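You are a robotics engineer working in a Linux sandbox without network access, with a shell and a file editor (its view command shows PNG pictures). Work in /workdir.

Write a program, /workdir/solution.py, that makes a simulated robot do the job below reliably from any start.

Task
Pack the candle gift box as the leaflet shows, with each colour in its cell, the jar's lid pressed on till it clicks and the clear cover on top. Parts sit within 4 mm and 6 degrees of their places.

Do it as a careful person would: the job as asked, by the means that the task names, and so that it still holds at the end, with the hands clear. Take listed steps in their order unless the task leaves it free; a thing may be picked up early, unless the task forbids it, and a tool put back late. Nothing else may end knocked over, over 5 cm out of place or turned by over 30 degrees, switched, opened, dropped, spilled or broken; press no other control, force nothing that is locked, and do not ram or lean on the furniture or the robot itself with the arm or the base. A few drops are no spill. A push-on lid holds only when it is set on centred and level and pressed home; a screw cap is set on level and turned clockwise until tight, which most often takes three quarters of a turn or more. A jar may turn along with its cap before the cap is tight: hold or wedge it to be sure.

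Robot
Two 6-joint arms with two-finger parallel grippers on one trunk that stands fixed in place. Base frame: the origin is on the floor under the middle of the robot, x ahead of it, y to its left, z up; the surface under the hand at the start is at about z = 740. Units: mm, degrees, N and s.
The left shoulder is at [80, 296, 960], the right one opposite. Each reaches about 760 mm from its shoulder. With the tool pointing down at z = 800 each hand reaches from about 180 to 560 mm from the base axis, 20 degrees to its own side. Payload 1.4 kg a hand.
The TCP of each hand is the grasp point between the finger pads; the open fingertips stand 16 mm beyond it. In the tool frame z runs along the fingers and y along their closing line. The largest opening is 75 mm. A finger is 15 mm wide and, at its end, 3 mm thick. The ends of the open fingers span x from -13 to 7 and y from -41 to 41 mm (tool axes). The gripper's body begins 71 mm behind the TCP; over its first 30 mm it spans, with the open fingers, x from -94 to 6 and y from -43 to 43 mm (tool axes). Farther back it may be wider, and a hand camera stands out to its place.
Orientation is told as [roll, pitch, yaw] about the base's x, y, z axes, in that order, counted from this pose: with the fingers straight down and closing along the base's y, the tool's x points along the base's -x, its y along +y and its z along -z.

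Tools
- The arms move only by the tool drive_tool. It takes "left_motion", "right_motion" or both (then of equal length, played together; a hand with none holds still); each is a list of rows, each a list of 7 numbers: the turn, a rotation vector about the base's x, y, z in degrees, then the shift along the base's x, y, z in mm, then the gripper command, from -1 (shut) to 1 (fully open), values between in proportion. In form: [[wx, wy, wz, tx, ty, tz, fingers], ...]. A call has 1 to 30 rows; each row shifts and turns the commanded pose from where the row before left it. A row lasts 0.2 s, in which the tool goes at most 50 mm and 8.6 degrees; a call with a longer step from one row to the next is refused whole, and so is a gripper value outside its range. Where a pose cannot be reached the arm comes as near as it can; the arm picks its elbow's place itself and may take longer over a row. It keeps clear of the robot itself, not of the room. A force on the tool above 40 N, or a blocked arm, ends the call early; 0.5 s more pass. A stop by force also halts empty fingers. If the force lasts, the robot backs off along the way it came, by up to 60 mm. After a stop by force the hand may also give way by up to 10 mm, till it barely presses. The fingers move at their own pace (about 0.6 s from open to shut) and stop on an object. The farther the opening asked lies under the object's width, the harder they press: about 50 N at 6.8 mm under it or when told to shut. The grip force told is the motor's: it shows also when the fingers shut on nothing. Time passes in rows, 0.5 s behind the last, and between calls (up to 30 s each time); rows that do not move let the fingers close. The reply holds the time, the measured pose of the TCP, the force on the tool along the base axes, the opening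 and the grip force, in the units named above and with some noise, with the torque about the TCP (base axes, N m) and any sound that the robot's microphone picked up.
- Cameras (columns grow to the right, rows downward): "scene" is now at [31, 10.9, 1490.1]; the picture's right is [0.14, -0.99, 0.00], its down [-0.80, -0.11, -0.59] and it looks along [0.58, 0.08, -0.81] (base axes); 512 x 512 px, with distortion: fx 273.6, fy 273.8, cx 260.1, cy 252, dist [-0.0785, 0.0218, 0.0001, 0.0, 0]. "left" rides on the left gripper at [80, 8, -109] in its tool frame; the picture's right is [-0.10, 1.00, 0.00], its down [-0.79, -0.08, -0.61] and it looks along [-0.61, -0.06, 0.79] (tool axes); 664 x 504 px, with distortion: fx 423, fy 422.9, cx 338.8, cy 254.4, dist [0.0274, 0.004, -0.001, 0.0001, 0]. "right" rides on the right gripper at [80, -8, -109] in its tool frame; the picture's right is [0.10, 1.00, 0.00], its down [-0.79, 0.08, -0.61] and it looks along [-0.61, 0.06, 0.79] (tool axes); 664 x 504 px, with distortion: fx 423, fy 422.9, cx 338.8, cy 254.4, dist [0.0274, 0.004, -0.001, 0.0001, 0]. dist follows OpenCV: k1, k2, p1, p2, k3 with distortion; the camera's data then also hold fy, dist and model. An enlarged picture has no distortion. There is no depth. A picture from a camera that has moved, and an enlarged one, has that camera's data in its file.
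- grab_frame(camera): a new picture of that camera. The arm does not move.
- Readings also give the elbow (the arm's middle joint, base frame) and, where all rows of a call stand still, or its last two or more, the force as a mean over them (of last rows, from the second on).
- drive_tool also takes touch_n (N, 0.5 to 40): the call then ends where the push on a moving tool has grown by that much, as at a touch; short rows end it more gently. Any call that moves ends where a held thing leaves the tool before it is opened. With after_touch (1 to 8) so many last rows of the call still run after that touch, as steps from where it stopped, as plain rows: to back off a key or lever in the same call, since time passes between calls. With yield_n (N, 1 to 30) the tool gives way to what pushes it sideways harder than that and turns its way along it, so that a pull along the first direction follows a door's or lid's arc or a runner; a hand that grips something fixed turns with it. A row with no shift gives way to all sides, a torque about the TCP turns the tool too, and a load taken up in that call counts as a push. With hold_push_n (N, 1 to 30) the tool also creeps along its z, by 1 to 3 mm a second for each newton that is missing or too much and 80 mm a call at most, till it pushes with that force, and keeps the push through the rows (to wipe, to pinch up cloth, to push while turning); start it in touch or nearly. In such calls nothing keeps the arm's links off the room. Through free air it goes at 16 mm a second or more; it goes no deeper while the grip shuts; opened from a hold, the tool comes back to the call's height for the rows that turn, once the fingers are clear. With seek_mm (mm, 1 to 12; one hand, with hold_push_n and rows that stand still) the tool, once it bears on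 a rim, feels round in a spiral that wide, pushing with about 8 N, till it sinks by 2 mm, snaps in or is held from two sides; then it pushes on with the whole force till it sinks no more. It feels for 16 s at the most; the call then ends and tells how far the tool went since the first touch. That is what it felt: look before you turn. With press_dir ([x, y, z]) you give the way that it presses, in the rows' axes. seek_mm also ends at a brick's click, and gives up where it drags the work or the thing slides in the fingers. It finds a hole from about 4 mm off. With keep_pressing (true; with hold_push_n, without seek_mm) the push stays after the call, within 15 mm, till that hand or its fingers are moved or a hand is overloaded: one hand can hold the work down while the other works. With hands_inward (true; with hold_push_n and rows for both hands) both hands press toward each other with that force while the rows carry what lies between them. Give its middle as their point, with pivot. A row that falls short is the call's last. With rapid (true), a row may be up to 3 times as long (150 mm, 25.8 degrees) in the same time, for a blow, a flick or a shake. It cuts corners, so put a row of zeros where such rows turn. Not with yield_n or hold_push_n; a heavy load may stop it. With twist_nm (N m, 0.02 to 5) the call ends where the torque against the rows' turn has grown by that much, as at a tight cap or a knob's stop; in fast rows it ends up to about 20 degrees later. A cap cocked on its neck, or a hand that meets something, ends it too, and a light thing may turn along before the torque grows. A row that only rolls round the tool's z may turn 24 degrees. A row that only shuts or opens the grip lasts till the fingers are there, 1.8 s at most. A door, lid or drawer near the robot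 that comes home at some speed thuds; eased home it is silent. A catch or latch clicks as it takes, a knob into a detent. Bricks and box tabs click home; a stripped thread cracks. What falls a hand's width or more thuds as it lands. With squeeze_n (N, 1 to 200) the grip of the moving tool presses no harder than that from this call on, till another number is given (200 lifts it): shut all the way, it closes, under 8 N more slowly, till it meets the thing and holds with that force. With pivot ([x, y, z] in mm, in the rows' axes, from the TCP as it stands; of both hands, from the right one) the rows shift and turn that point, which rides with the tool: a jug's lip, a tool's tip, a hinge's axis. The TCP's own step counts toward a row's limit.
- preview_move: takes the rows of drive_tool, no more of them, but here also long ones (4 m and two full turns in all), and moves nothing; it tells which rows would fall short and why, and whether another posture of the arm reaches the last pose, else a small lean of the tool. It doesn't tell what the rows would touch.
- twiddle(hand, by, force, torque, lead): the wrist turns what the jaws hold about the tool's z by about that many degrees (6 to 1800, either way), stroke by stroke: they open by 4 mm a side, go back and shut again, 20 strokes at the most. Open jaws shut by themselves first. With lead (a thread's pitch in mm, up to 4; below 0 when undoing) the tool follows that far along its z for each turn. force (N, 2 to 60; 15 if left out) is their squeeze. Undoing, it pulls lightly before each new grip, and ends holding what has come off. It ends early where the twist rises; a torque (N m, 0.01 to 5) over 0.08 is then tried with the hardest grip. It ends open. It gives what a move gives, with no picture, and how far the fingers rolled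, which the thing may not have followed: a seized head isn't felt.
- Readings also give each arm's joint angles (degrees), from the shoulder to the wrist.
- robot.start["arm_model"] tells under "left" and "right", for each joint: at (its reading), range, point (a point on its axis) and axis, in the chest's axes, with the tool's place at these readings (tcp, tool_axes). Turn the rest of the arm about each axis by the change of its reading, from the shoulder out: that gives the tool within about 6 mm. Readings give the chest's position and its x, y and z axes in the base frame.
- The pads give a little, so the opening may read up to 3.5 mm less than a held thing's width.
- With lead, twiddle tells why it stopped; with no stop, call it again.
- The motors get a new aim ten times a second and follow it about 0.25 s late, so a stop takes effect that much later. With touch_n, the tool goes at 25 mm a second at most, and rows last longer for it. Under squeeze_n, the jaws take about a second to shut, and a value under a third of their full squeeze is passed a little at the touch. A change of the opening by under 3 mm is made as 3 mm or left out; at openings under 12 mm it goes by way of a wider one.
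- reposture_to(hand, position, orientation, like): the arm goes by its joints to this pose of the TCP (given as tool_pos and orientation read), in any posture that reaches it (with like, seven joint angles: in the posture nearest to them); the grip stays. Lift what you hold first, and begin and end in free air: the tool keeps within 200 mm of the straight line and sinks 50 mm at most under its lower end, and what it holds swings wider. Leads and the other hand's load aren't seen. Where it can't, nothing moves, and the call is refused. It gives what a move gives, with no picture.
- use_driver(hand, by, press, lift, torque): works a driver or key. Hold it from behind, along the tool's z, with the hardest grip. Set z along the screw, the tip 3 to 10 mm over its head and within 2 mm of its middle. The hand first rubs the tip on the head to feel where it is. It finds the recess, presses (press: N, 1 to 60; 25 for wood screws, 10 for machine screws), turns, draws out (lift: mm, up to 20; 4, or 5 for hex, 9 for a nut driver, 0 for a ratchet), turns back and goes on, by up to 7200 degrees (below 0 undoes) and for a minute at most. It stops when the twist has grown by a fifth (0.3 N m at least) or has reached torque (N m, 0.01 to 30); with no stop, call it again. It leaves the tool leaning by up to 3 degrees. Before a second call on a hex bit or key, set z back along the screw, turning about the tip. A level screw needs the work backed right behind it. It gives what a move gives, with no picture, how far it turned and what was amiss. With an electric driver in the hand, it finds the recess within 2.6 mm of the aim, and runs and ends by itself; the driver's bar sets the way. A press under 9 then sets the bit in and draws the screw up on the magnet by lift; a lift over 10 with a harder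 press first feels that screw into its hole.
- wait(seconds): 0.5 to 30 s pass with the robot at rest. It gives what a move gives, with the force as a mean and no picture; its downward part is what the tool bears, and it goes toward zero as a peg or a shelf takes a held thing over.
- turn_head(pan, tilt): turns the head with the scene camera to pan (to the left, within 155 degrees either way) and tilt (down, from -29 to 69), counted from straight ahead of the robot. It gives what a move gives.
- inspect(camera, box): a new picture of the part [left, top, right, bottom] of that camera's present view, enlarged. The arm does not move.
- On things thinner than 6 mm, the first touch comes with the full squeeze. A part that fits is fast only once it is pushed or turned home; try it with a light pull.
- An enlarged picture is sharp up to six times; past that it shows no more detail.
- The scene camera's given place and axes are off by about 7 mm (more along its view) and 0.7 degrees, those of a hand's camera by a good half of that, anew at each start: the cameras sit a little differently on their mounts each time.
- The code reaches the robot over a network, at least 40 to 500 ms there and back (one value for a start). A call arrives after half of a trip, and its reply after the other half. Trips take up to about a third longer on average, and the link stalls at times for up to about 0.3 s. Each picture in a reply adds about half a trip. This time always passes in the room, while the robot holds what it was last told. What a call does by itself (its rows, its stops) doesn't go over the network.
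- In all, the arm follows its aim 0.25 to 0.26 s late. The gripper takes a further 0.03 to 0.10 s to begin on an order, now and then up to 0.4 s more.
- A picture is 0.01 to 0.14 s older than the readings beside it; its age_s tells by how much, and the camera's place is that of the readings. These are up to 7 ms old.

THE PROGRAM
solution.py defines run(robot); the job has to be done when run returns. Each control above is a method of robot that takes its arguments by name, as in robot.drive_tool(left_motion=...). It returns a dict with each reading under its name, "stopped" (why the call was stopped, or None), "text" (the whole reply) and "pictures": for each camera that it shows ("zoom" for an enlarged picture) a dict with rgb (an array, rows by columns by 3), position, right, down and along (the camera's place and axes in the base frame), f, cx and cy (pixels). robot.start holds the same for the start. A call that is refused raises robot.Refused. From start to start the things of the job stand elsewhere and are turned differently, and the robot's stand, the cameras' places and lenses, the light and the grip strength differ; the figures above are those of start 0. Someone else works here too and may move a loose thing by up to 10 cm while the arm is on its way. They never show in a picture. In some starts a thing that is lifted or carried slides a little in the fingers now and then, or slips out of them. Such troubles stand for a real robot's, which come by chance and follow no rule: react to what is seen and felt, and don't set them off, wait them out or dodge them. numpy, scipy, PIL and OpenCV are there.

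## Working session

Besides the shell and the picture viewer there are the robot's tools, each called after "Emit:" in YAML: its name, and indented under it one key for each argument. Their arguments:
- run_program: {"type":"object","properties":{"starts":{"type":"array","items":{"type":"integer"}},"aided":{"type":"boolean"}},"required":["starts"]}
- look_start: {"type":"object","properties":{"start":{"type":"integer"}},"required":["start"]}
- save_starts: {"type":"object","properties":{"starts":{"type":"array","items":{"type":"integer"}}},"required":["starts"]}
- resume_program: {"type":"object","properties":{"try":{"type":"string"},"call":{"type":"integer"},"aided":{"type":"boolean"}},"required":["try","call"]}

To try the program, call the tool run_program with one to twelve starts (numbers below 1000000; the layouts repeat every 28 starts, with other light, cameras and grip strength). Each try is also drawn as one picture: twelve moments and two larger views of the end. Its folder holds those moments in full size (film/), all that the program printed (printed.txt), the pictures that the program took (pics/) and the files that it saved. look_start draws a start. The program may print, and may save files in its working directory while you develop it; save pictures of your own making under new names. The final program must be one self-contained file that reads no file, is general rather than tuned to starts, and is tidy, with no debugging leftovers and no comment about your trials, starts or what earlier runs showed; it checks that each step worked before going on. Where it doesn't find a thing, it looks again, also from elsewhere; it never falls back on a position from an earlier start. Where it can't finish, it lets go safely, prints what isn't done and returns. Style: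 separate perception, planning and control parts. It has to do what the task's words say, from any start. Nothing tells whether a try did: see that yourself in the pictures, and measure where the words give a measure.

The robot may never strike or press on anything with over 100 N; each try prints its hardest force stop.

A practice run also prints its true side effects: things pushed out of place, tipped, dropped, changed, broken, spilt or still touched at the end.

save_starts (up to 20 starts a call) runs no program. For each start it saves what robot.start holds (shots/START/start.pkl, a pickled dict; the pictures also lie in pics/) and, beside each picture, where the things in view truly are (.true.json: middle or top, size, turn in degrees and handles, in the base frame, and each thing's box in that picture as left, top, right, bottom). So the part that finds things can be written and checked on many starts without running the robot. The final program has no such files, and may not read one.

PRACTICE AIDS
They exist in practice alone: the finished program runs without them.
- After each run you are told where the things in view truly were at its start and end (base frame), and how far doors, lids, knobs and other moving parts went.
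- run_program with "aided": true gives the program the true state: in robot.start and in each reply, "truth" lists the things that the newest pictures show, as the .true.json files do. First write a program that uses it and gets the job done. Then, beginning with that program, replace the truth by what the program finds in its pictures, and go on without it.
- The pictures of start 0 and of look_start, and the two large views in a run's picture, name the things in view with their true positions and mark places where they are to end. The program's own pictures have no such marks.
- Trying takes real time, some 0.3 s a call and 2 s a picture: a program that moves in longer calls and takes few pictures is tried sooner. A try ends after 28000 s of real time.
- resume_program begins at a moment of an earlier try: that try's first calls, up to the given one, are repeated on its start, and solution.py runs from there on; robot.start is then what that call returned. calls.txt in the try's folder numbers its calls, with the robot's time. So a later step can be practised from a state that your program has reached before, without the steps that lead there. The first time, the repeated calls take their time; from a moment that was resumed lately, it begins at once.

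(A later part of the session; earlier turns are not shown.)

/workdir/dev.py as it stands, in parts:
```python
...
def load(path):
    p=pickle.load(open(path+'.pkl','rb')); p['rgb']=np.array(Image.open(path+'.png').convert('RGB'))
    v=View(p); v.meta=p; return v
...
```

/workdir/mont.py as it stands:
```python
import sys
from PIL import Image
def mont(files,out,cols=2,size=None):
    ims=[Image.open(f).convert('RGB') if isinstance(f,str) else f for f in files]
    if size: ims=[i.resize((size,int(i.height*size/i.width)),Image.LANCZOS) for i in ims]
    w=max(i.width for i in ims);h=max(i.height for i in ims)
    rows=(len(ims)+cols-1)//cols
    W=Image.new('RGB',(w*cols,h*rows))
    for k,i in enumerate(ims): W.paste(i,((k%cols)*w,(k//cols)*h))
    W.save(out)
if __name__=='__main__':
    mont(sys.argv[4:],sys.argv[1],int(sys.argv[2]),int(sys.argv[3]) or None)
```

View /workdir/start0/pics/000_scene.png

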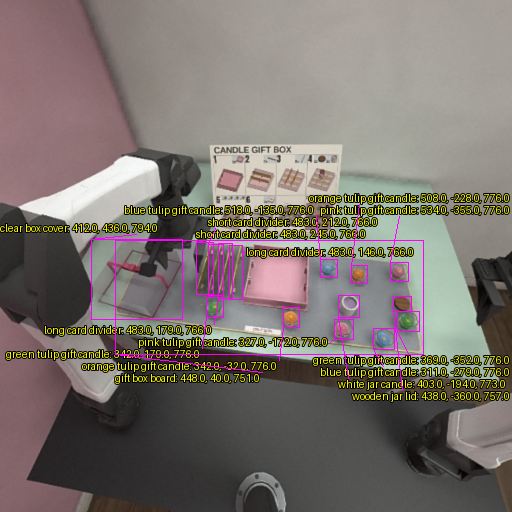

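```bash
cd /workdir; cat > /tmp/lay.py <<'E'
import json,glob,pickle
import numpy as np
L={}
for s in range(20):
    th={}
    for f in glob.glob(f'shots/{s}/pics/*.true.json'):
        for t in json.load(open(f))['things']: th[(t['name'],tuple(t['centre']))]=t
    th=list(th.values()); L[s]=th
    b=[t for t in th if 'board' in t['name']][0]['centre']; bx,by=b[0]+35,b[1]-25
    print(s,(bx,by),' '.join('%s(%d,%d%s)'%(t['name'][:1]+('T' if 'tulip' in t['name'] else 'LID' if 'lid' in t['name'] else 'JAR' if 'jar' in t['name'] else 'COV y%d'%t['yaw']),t['centre'][0],t['centre'][1],'' if t['tilt']==0 else ' t%d y%d z%d'%(t['tilt'],t['yaw'],t['centre'][2])) for t in th if any(k in t['name'] for k in('tulip','jar','cover'))))
    print('    other:',set(t['name'] for t in th if not any(k in t['name'] for k in('tulip','jar','cover','divider','board'))))
pickle.dump(L,open('layouts.pkl','wb'))
E
python3 /tmp/lay.py; python3 mont.py /tmp/m1.png 3 520 runs/010_start2/v00{0,1,3,4,6,7}_*.png
```

```text
0 (483.0, 15.0) pT(534,-355) pT(327,-172) gT(342,179) gT(369,-352) oT(508,-228) oT(342,-32) bT(311,-279) bT(518,-135) wJAR(403,-194) cCOV y82(412,436) wLID(438,-360)
    other: set()
1 (433.0, -35.0) pT(251,1) pT(506,-496 t84 y28 z760) gT(292,-128) gT(509,-432) oT(464,-249) oT(288,-231) bT(377,-273) bT(468,-185) wJAR(383,-189) cCOV y-165(509,395 t3 y-165 z792) wLID(304,-455 t29 y17 z755)
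    other: set()
2 (483.0, 15.0) pT(431,-330) pT(457,-141) gT(352,-342) gT(427,-247) oT(391,-466 t84 y-170 z759) oT(319,-253) bT(330,25) bT(518,-135) wJAR(281,-70 t17 y-126 z769) cCOV y67(408,401) wLID(478,-411 t20 y153 z754)
    other: set()Traceback (most recent call last):
  File "/tmp/lay.py", line 9, in <module>
    b=[t for t in th if 'board' in t['name']][0]['centre']; bx,by=b[0]+35,b[1]-25
      ~~~~~~~~~~~~~~~~~~~~~~~~~~~~~~~~~~~~~~~^^^
IndexError: list index out of range
```

View /tmp/m1.png

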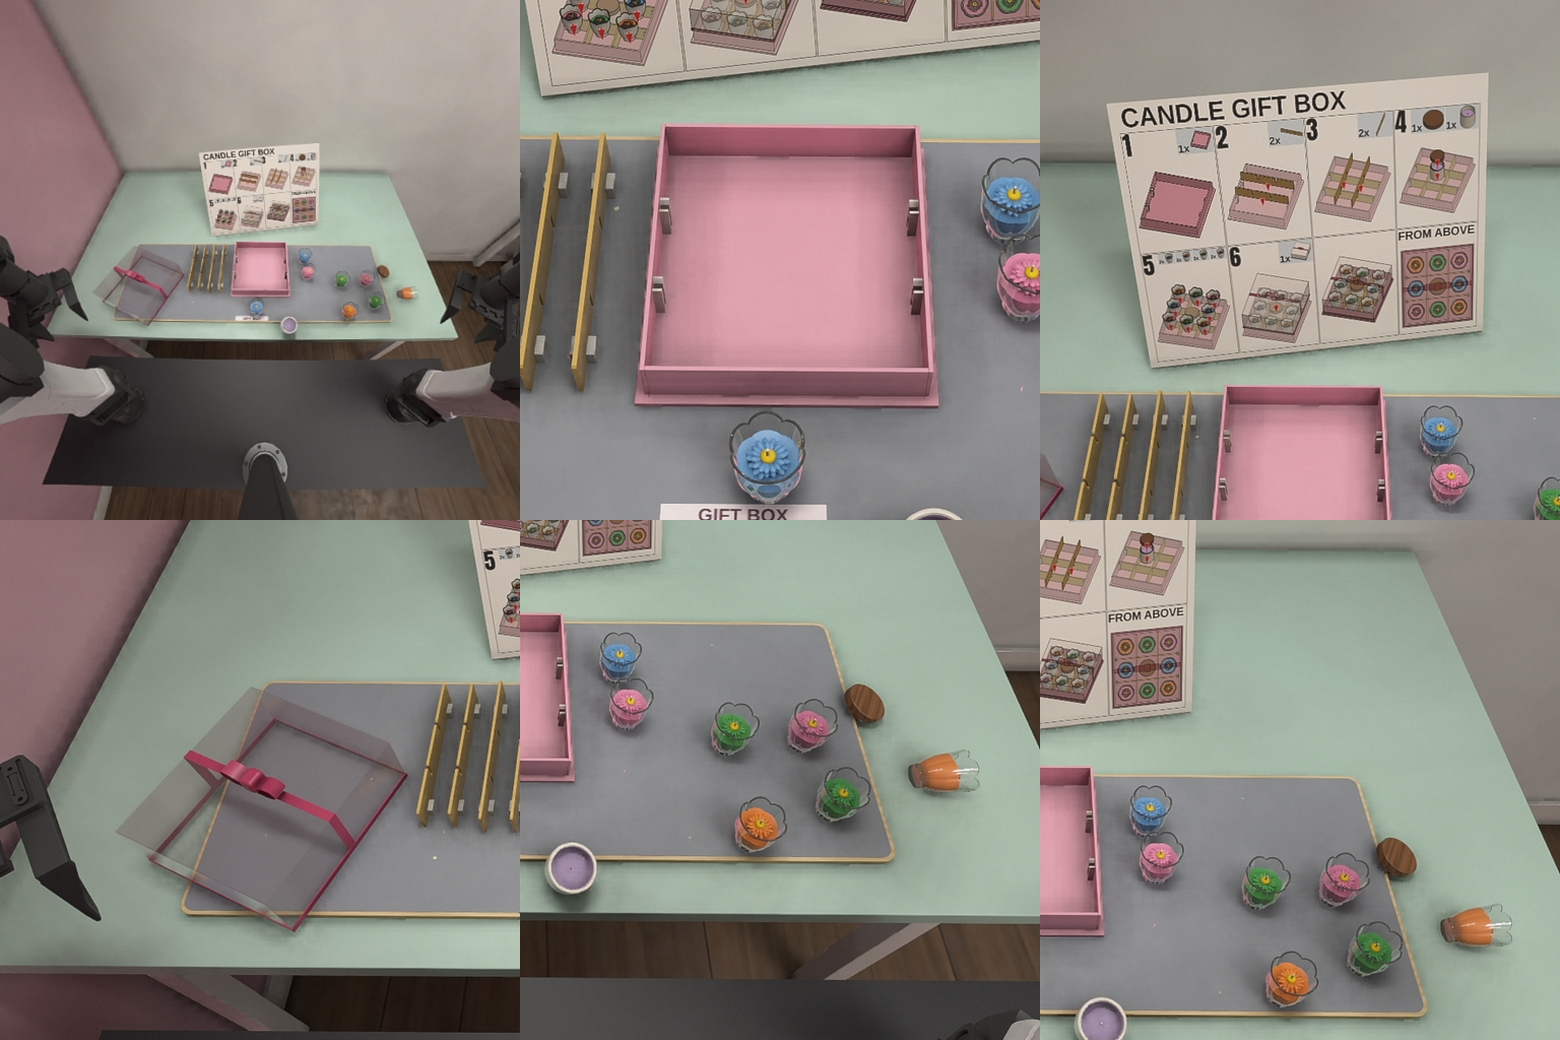

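```bash
cd /workdir; cat > /tmp/lay.py <<'E'
import json,glob,pickle
import numpy as np
L={}
BOX={0:(483,15),2:(483,15),10:(483,15),17:(483,15),1:(433,-35),4:(433,-35),3:(483,-35),5:(433,65),6:(533,115),7:(533,-35),12:(533,-35),8:(533,65),11:(533,65),9:(483,65),13:(483,115),14:(483,-85),15:(433,-85),16:(433,-85),18:(433,115),19:(583,65)}
for s in range(20):
    th={}
    for f in glob.glob(f'shots/{s}/pics/*.true.json'):
        for t in json.load(open(f))['things']: th[(t['name'],tuple(t['centre']))]=t
    th=list(th.values()); L[s]=(BOX[s],th)
    bx,by=BOX[s]
    print(s,(bx,by),' '.join('%s(%d,%d%s)'%(t['name'][:1]+('' if 'tulip' in t['name'] else 'LID' if 'lid' in t['name'] else 'JAR' if 'jar' in t['name'] else 'COV y%d'%t['yaw']),t['centre'][0],t['centre'][1],'' if t['tilt']==0 else ' t%d y%d z%d'%(t['tilt'],t['yaw'],t['centre'][2])) for t in th if any(k in t['name'] for k in('tulip','jar','cover'))), *set(t['name'] for t in th if not any(k in t['name'] for k in('tulip','jar','cover','divider','board'))))
pickle.dump(L,open('layouts.pkl','wb'))
E
python3 /tmp/lay.py; cat runs/010_start2/log.txt | head -60
```

```text
0 (483, 15) p(534,-355) p(327,-172) g(342,179) g(369,-352) o(508,-228) o(342,-32) b(311,-279) b(518,-135) wJAR(403,-194) cCOV y82(412,436) wLID(438,-360)
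1 (433, -35) p(251,1) p(506,-496 t84 y28 z760) g(292,-128) g(509,-432) o(464,-249) o(288,-231) b(377,-273) b(468,-185) wJAR(383,-189) cCOV y-165(509,395 t3 y-165 z792) wLID(304,-455 t29 y17 z755)
2 (483, 15) p(431,-330) p(457,-141) g(352,-342) g(427,-247) o(391,-466 t84 y-170 z759) o(319,-253) b(330,25) b(518,-135) wJAR(281,-70 t17 y-126 z769) cCOV y67(408,401) wLID(478,-411 t20 y153 z754)
3 (483, -35) p(410,-185) p(275,-100) g(280,-199) g(349,-277) o(456,-418) o(381,-438) b(277,-398) b(514,-305) wJAR(438,-261) cCOV y157(481,360) wLID(542,-413)
4 (433, -35) p(305,-333) p(532,-400) g(288,-35) g(253,-112) o(432,-422) o(352,-417) b(225,-331) b(434,-175) wJAR(223,-230 t13 y127 z768) cCOV y90(361,372) wLID(379,-264) shallow pink gift box
5 (433, 65) p(256,20) p(433,-251) g(371,-77) g(294,-404 t84 y7 z759) o(469,-405 t84 y-159 z759) o(226,-112) b(319,-203) b(509,-284) wJAR(460,-115) cCOV y169(358,432) wLID(229,-202 t5 y112 z749)
6 (533, 115) p(359,59) p(326,-24) g(449,-37) o(568,-187) o(355,-111) b(362,-231) b(460,-298) wJAR(488,-111) cCOV y-123(543,498) wLID(568,-266) shallow pink gift box
7 (533, -35) p(402,-408) p(509,-266) g(407,-249) g(547,-448) o(559,-367) o(332,-262) b(440,-330) b(384,-46) wJAR(369,-165) cCOV y-179(573,318) shallow pink gift box
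8 (533, 65) p(565,-105) p(576,-336) g(325,16) g(402,-345) o(580,-266) o(418,-240) b(494,-237) b(352,88) wJAR(488,-161) cCOV y-115(482,501) wLID(493,-80)
9 (483, 65) p(505,-151) p(304,16) g(438,-85) g(420,-276) o(509,-403 t84 y-20 z759) o(319,-187) b(332,-346) b(518,-85) wJAR(492,-221) cCOV y-92(507,513 t3 y-92 z792) wLID(287,-62 t20 y-94 z753)
10 (483, 15) p(334,-111) p(370,-352) g(278,-376) g(594,-352) o(427,-271) o(440,-149) b(331,-226) b(518,-135) wJAR(519,-202) cCOV y144(419,445) wLID(482,-355) shallow pink gift box
11 (533, 65) p(391,-124) p(568,-161) g(440,-321) g(448,-238) o(568,-237) o(544,-305) b(363,-241) b(554,-94) wJAR(473,-141) cCOV y60(542,453) wLID(657,-273 t22 y47 z754) shallow pink gift box
12 (533, -35) p(368,-185) p(499,-182) g(394,-422) g(454,-333) o(378,-339) o(354,-264) b(704,-367 t84 y-91 z759) b(379,-100) wJAR(508,-261) cCOV y-29(440,353) shallow pink gift box
13 (483, 115) p(335,-67) p(440,-57) g(664,-214 t84 y-90 z759) g(526,-198) o(514,-364 t84 y150 z759) o(321,100) b(329,-143) b(518,-35) wJAR(315,-239) cCOV y136(416,512) wLID(443,-306 t26 y-45 z755) shallow pink gift box
14 (483, -85) p(446,-559 t84 y-2 z759) p(396,-410) g(330,-313) g(302,-148) o(360,-485) o(274,-419) b(492,-241) wJAR(333,-54) cCOV y-178(474,352) wLID(512,-419) shallow pink gift box
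15 (433, -85) p(283,-197) p(466,-417) g(365,-298) g(228,-275) o(610,-434 t84 y-86 z760) o(276,-478) b(384,-386) b(468,-235) wJAR(461,-492) cCOV y-117(472,309) wLID(388,-492)
16 (433, -85) p(412,-231) p(499,-456) g(326,-489) g(335,-234) o(468,-387) o(400,-455) b(265,-367) b(281,-62) wJAR(226,-291 t14 y74 z768) cCOV y-146(485,319 t4 y-146 z793) wLID(264,-159)
17 (483, 15) p(366,-191) p(414,-351) g(319,-17) g(312,-84) o(467,-285) o(339,-398) b(348,-325) b(443,-196) wJAR(272,-184 t11 y116 z768) cCOV y-27(531,406) wLID(543,-389) shallow pink gift box
18 (433, 115) p(270,177) p(469,-154) g(460,-294) g(250,-261) o(361,-220) o(291,-110) b(253,73) b(385,-37) wJAR(367,-134) cCOV y-138(407,497) wLID(547,-224) shallow pink gift box
19 (583, 65) p(407,-59) p(487,-93) g(516,-236) g(460,-334) o(531,-299) o(436,105) b(541,-158) b(412,-135) wJAR(373,-243 t13 y134 z768) cCOV y5(680,452 t3 y5 z792) wLID(642,-327)
4.7 transit room 16.8 lack -32.0 ok True miss [-0.7  -0.01  0.1   1.21 -2.62 -0.01] F [ 0.3 -1.4  0.5] w 75.1 0.0 None
7.5 transit room 16.8 lack -32.0 ok True miss [ 0.3   0.28 -0.3  -0.49  0.3  -1.6 ] F [-0.4  1.2 -0.6] w 75.1 0.1 None
mount True
16.5 transit room 50.8 lack -32.0 ok True miss [ 0.28 -0.47  0.36  1.88  3.18  4.99] F [-0.1  0.   0.4] w 75.1 0.1 None
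   learn v009_r_cal True score 334 share 0.79 surprise 0.6 corr [-1.35  0.89 -0.16 -0.91 -4.83  1.96]
20.3 transit room 54.1 lack -23.4 ok True miss [ 0.3  -0.06  0.21  0.61  0.52  0.53] F [-0.3  0.4 -1.2] w 75.1 0.0 None
   learn v010_r_cal True score 347 share 0.73 surprise 4.7 corr [ 0.26 -0.13  0.37  0.63  0.99 -1.8 ]
25.0 transit room 54.7 lack -16.6 ok True miss [ 0.4  -0.83 -0.21  0.71  1.31  3.15] F [1.6 1.2 0. ] w 75.1 0.1 None
   learn v011_r_cal True score 318 share 0.66 surprise 4.4 corr [ 0.29 -0.11 -0.25  0.46  0.09 -1.73]
GRASP orange tulip gift candle 83.88803814055383 (0, -30, -30)
30.6 transit room 35.0 lack -10.4 ok True miss [ 0.21 -0.66  0.74  2.27  1.59  2.25] F [ 0.8 -0.1 -0.9] w 75.1 0.1 None
GRASP white jar candle 83.88270145945073 (0, 50, 50)
36.0 transit room 38.9 lack -2.2 ok True miss [-0.11 -0.73  0.13  2.87 -0.23  0.71] F [0.9 0.9 0.1] w 75.1 0.0 None
GRASP wooden jar lid 83.82124456945878 (0, -10, -10)
41.3 transit room 28.1 lack -4.7 ok True miss [ 0.31 -0.19  0.04  2.85  4.23 -0.51] F [-4.3  1.9  0.2] w 75.1 0.0 None
GRASP pink tulip gift candle 82.44101098315873 (0, 0, 110)
46.0 transit room 34.5 lack -1.0 ok True miss [-0.34  0.04  0.14 -0.06  0.56 -1.12] F [-1.7  0.1  0.5] w 68.0 0.1 None
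   learn v015_r_tulhover False score 0 share 0.00 surprise 0.0 corr [0. 0. 0. 0. 0. 0.]
48.7   settle True miss [ 0.05 -1.34 -0.07 -0.27  0.51 -1.15] F [-1.7 -0.3  0.2] w 68.0 0.2 None
53.5   settle True miss [-0.04 -0.35  0.34  1.14 -0.01  0.06] F [-1.   0.  -0.4] w 68.0 0.2 None
57.7 gripped miss [-0.05 -0.29  0.44  0.82  0.2  -0.05] F [-2.7  0.3  0.5] w 42.1 16.8 None
60.3 lifted miss [-0.05 -0.11 -0.24 -2.4   0.38  2.96] F [ 2.9  0.1 -0.2] w 42.1 16.8 None
[('pink tulip gift candle', [435.0, -330.0, 818.0], -9.0, 1), ('pink tulip gift candle', [457.0, -141.0, 776.0], -91.0, 0), ('shallow pink gift box', [483.0, 15.0, 768.0], -90.0, 0)]
66.7 transit room 12.1 lack -1.0 ok True miss [-0.33 -0.79  0.32  3.8  -2.25  4.85] F [-2.7 -2.4 -1.9] w 41.6 15.0 None
   learn v019_r_tulover True score 239 share 0.75 surprise 4.1 corr [ 0.28 -0.12  0.03  0.95  2.4  -1.37]
72.6   settle True miss [ 0.3  -0.09  0.15 -0.82  0.04  1.65] F [0.3 1.2 0.3] w 41.6 14.4 None
   learn v020_r_tulover2 True score 202 share 0.72 surprise 2.4 corr [-0.18  0.04 -0.18 -0.16 -1.06 -0.93]
[('pink tulip gift candle', [485.0, -46.0, 794.0], 97.0, 1), ('pink tulip gift candle', [457.0, -141.0, 776.0], -91.0, 0), ('shallow pink gift box', [483.0, 15.0, 768.0], -90.0, 0)]
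75.3 z0 miss [ 0.33 -0.63  0.    2.37  1.86  0.38] F [-0.5 -0.4 -0.6] w 41.6 14.5 None
76.6 open miss [ 0.34 -0.63 -0.09  2.56  1.56  0.28] F [-2.7 -1.6 -0.3] w 52.7 0.0 None
   learn v022_r_tulafter True score 254 share 0.80 surprise 0.9 corr [-0.03 -0.08 -0.15  0.23 -0.43  0.32]
[('pink tulip gift candle', [483.0, -46.0, 781.0], 97.0, 0), ('pink tulip gift candle', [457.0, -141.0, 776.0], -91.0, 0), ('shallow pink gift box', [483.0, 15.0, 768.0], -90.0, 0)]
GRASP green tulip gift candle 82.55991102721994 (0, -10, -40)
87.7 transit room 42.8 lack -1.0 ok True miss [ 0.42 -0.49 -0.84 -0.61  1.48 -0.03] F [-0.6  0.8 -0.4] w 67.8 0.1 None
   learn v023_r_tulhover False score 0 share 0.00 surprise 0.0 corr [0. 0. 0. 0. 0. 0.]
90.3   settle True miss [-0.21 -0.71 -0.13  0.3   0.   -0.64] F [-0.8 -0.5 -1.3] w 67.8 0.0 None
92.0   settle True miss [ 0.23 -0.45  0.16  0.17  0.96  0.82] F [ 0.  -0.6 -1.6] w 67.8 0.1 None
94.8 gripped miss [ 0.25 -0.39  0.16  0.13  1.34  0.71] F [0.8 0.3 0.1] w 41.6 58.8 None
97.6 lifted miss [ 0.2   0.55 -0.03 -2.46 -0.41 -1.79] F [-1.6 -0.4 -1.8] w 41.6 59.0 None
[('green tulip gift candle', [354.0, -341.0, 824.0], 102.0, 1), ('green tulip gift candle', [427.0, -247.0, 776.0], -156.0, 0), ('shallow pink gift box', [483.0, 15.0, 768.0], -90.0, 0)]
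103.5 transit room 25.1 lack -1.0 ok True miss [-0.35  0.05  0.22 -1.41 -0.52 -2.31] F [-3.4 -1.9 -0.7] w 41.6 58.7 None
   learn v027_r_tulover True score 101 share 0.48 surprise 1.8 corr [ 0.09 -0.25 -0.16  1.5  -0.17  0.87]
108.1   settle True miss [ 0.38  0.09  0.02 -0.4   0.1  -0.96] F [ 2.   0.3 -1.5] w 41.6 58.9 None
   learn v028_r_tulover2 True score 89 share 0.50 surprise 1.6 corr [-0.01 -0.01 -0.08  0.68 -0.48 -0.08]
[('green tulip gift candle', [420.0, -45.0, 798.0], 72.0, 2), ('green tulip gift candle', [427.0, -247.0, 776.0], -156.0, 0), ('shallow pink gift box', [483.0, 15.0, 768.0], -90.0, 0)]
111.0 z0 miss [-0.18  0.02 -0.05 -0.15 -0.69 -0.64] F [-2.5 -1.9 -1.3] w 41.0 56.5 None
112.3 open miss [-0.18  0.15 -0.15 -0.15 -1.3  -0.63] F [0.3 0.2 0.2] w 53.2 0.0 None
   learn v030_r_tulafter True score 126 share 0.58 surprise 0.4 corr [ 0.04 -0.09 -0.06  0.51  0.15 -0.04]
[('green tulip gift candle', [420.0, -44.0, 781.0], 69.0, 0), ('green tulip gift candle', [427.0, -247.0, 776.0], -156.0, 0), ('shallow pink gift box', [483.0, 15.0, 768.0], -90.0, 0)]
123.7 transit room 23.2 lack -9.8 ok True miss [-0.92  0.19  0.27  0.32 -1.73 -7.56] F [-3.8 -2.2 -0.7] w 0.0 45.3 None
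130.8 press3 miss [-0.08  0.01 -0.13  0.82 -0.77 26.8 ] F [-1.8 -0.5  0. ] w 0.0 45.0 None
132.1 press6 miss [-0.03 -0.11 -0.12  0.92 -0.17 27.88] F [-2.7 -2.6  2.8] w 0.0 45.4 None
133.4 press10 miss [ 0.   -0.19 -0.13  1.33 -0.26 28.67] F [0.1 1.8 7.2] w 0.0 45.1 None
134.7 press15 miss [ 0.06 -0.3  -0.12  1.81  0.24 29.57] F [ 0.1  0.6 12.2] w 0.0 45.0 None
136.0 press20 miss [ 0.18 -0.37 -0.18  2.04  0.55 30.95] F [ 1.9  3.4 19.2] w 0.0 44.8 None
137.3 press12 miss [ 0.05 -0.29 -0.21  1.83 -0.16 29.17] F [-4.7 -2.8  9.8] w 0.0 45.2 None
138.6 press5 miss [-0.08 -0.15 -0.13  0.7  -0.11 27.79] F [-1.8 -0.6  4.6] w 0.0 45.8 None
139.9 press0 miss [-0.16 -0.03 -0.14  0.41 -0.59 26.5 ] F [3.2 2.5 1.3] w 0.0 45.5 None
reposture 143.9 [-0.02  0.37  0.58 -0.12  0.05 -0.05] []
146.2 after repo miss [ 0.13 -0.29  0.11  0.9   0.17  2.2 ] F [-2.  -1.1 -1.4] w 0.0 44.8 None
```

```bash
cd /workdir; python3 - <<'E'
from dev import *
fs=['009_start0/v036_r_tulhover','009_start0/v040_r_tullifted','009_start0/v043_r_tulover2','010_start2/v012_r_peektul','010_start2/v028_r_tulover2','010_start10/'+os.path.basename(sorted(glob.glob('runs/010_start10/*tulover2.png'))[0])[:-4]]
mont([load('runs/'+f).rgb and None if 0 else Image.fromarray(load('runs/'+f).rgb) for f in fs],'/tmp/m1.png',3,560)
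E
```

```text
(no output)
```

View /tmp/m1.png

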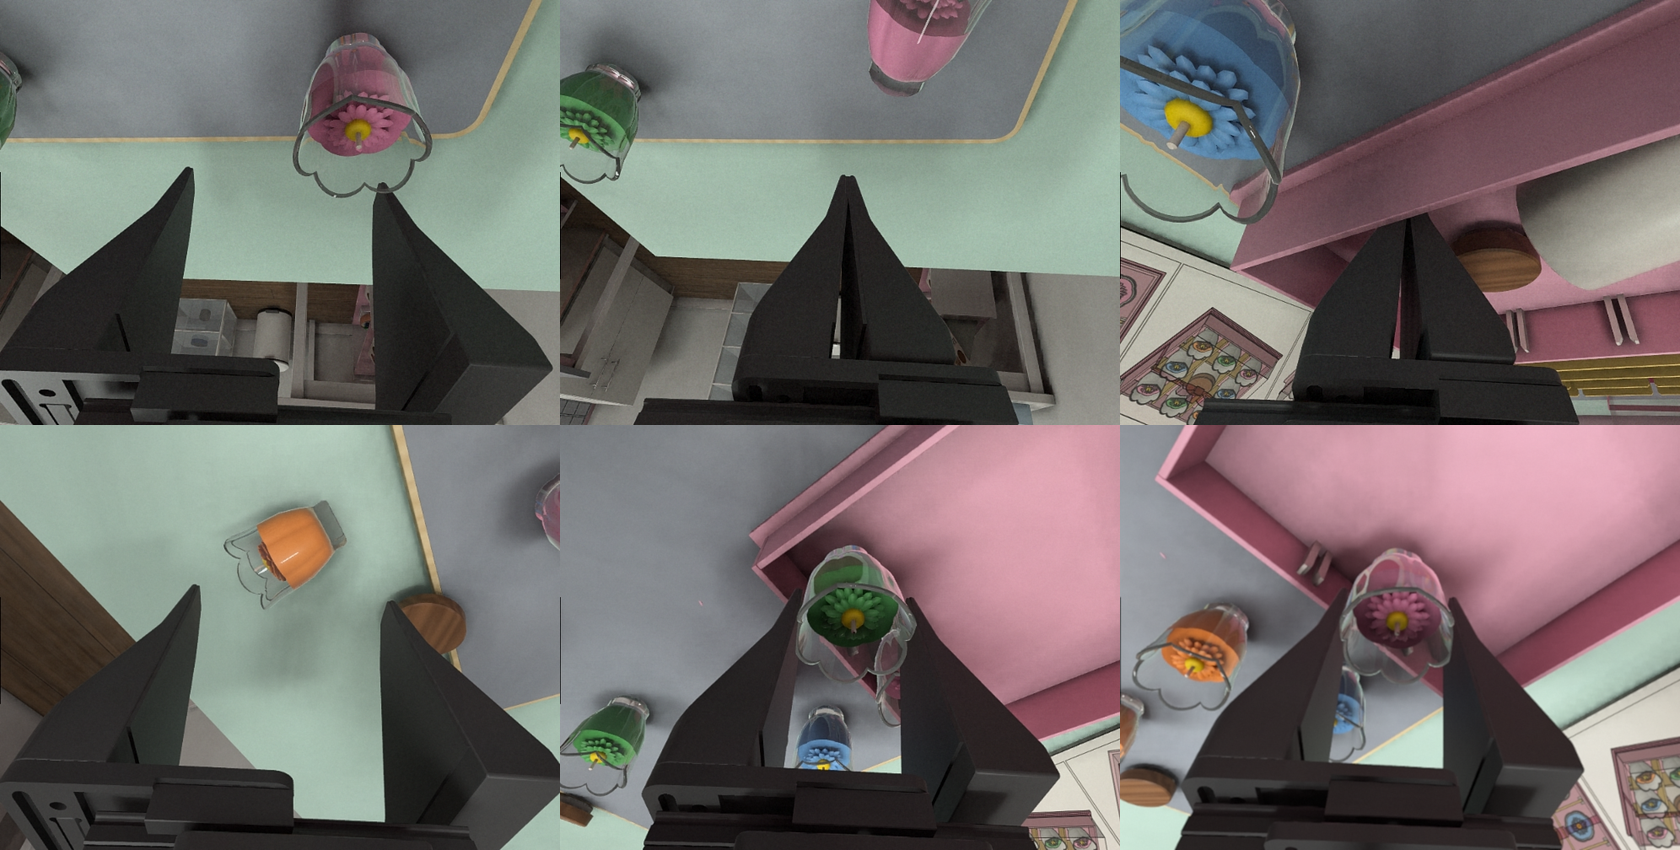

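```bash
cd /workdir; python3 - <<'E'
from dev import *
fs=['009_start0/v006_rz_jarhover','009_start0/v009_r_jarlifted','009_start0/v012_r_jarover2','009_start0/v018_rz_lidhover','009_start0/v021_r_lidlifted','009_start0/v024_r_lidover2','010_start2/v013_r_peekjar','010_start2/v014_r_peeklid','009_start0/v025_sz_lidover2']
ims=[Image.fromarray(load('runs/'+f).rgb) for f in fs]
ims[-1]=ims[-1].crop((60,100,460,404))
mont(ims,'/tmp/m1.png',3,560)
fs=['010_start2/v036_l_covhover','010_start2/v039_l_covlifted','010_start2/v040_l_covover','010_start2/v042_l_covover2','010_start2/v041_sz_covover','010_start2/v046_sz_end']
mont([Image.fromarray(load('runs/'+f).rgb) for f in fs],'/tmp/m2.png',3,520)
E
```

```text
(no output)
```

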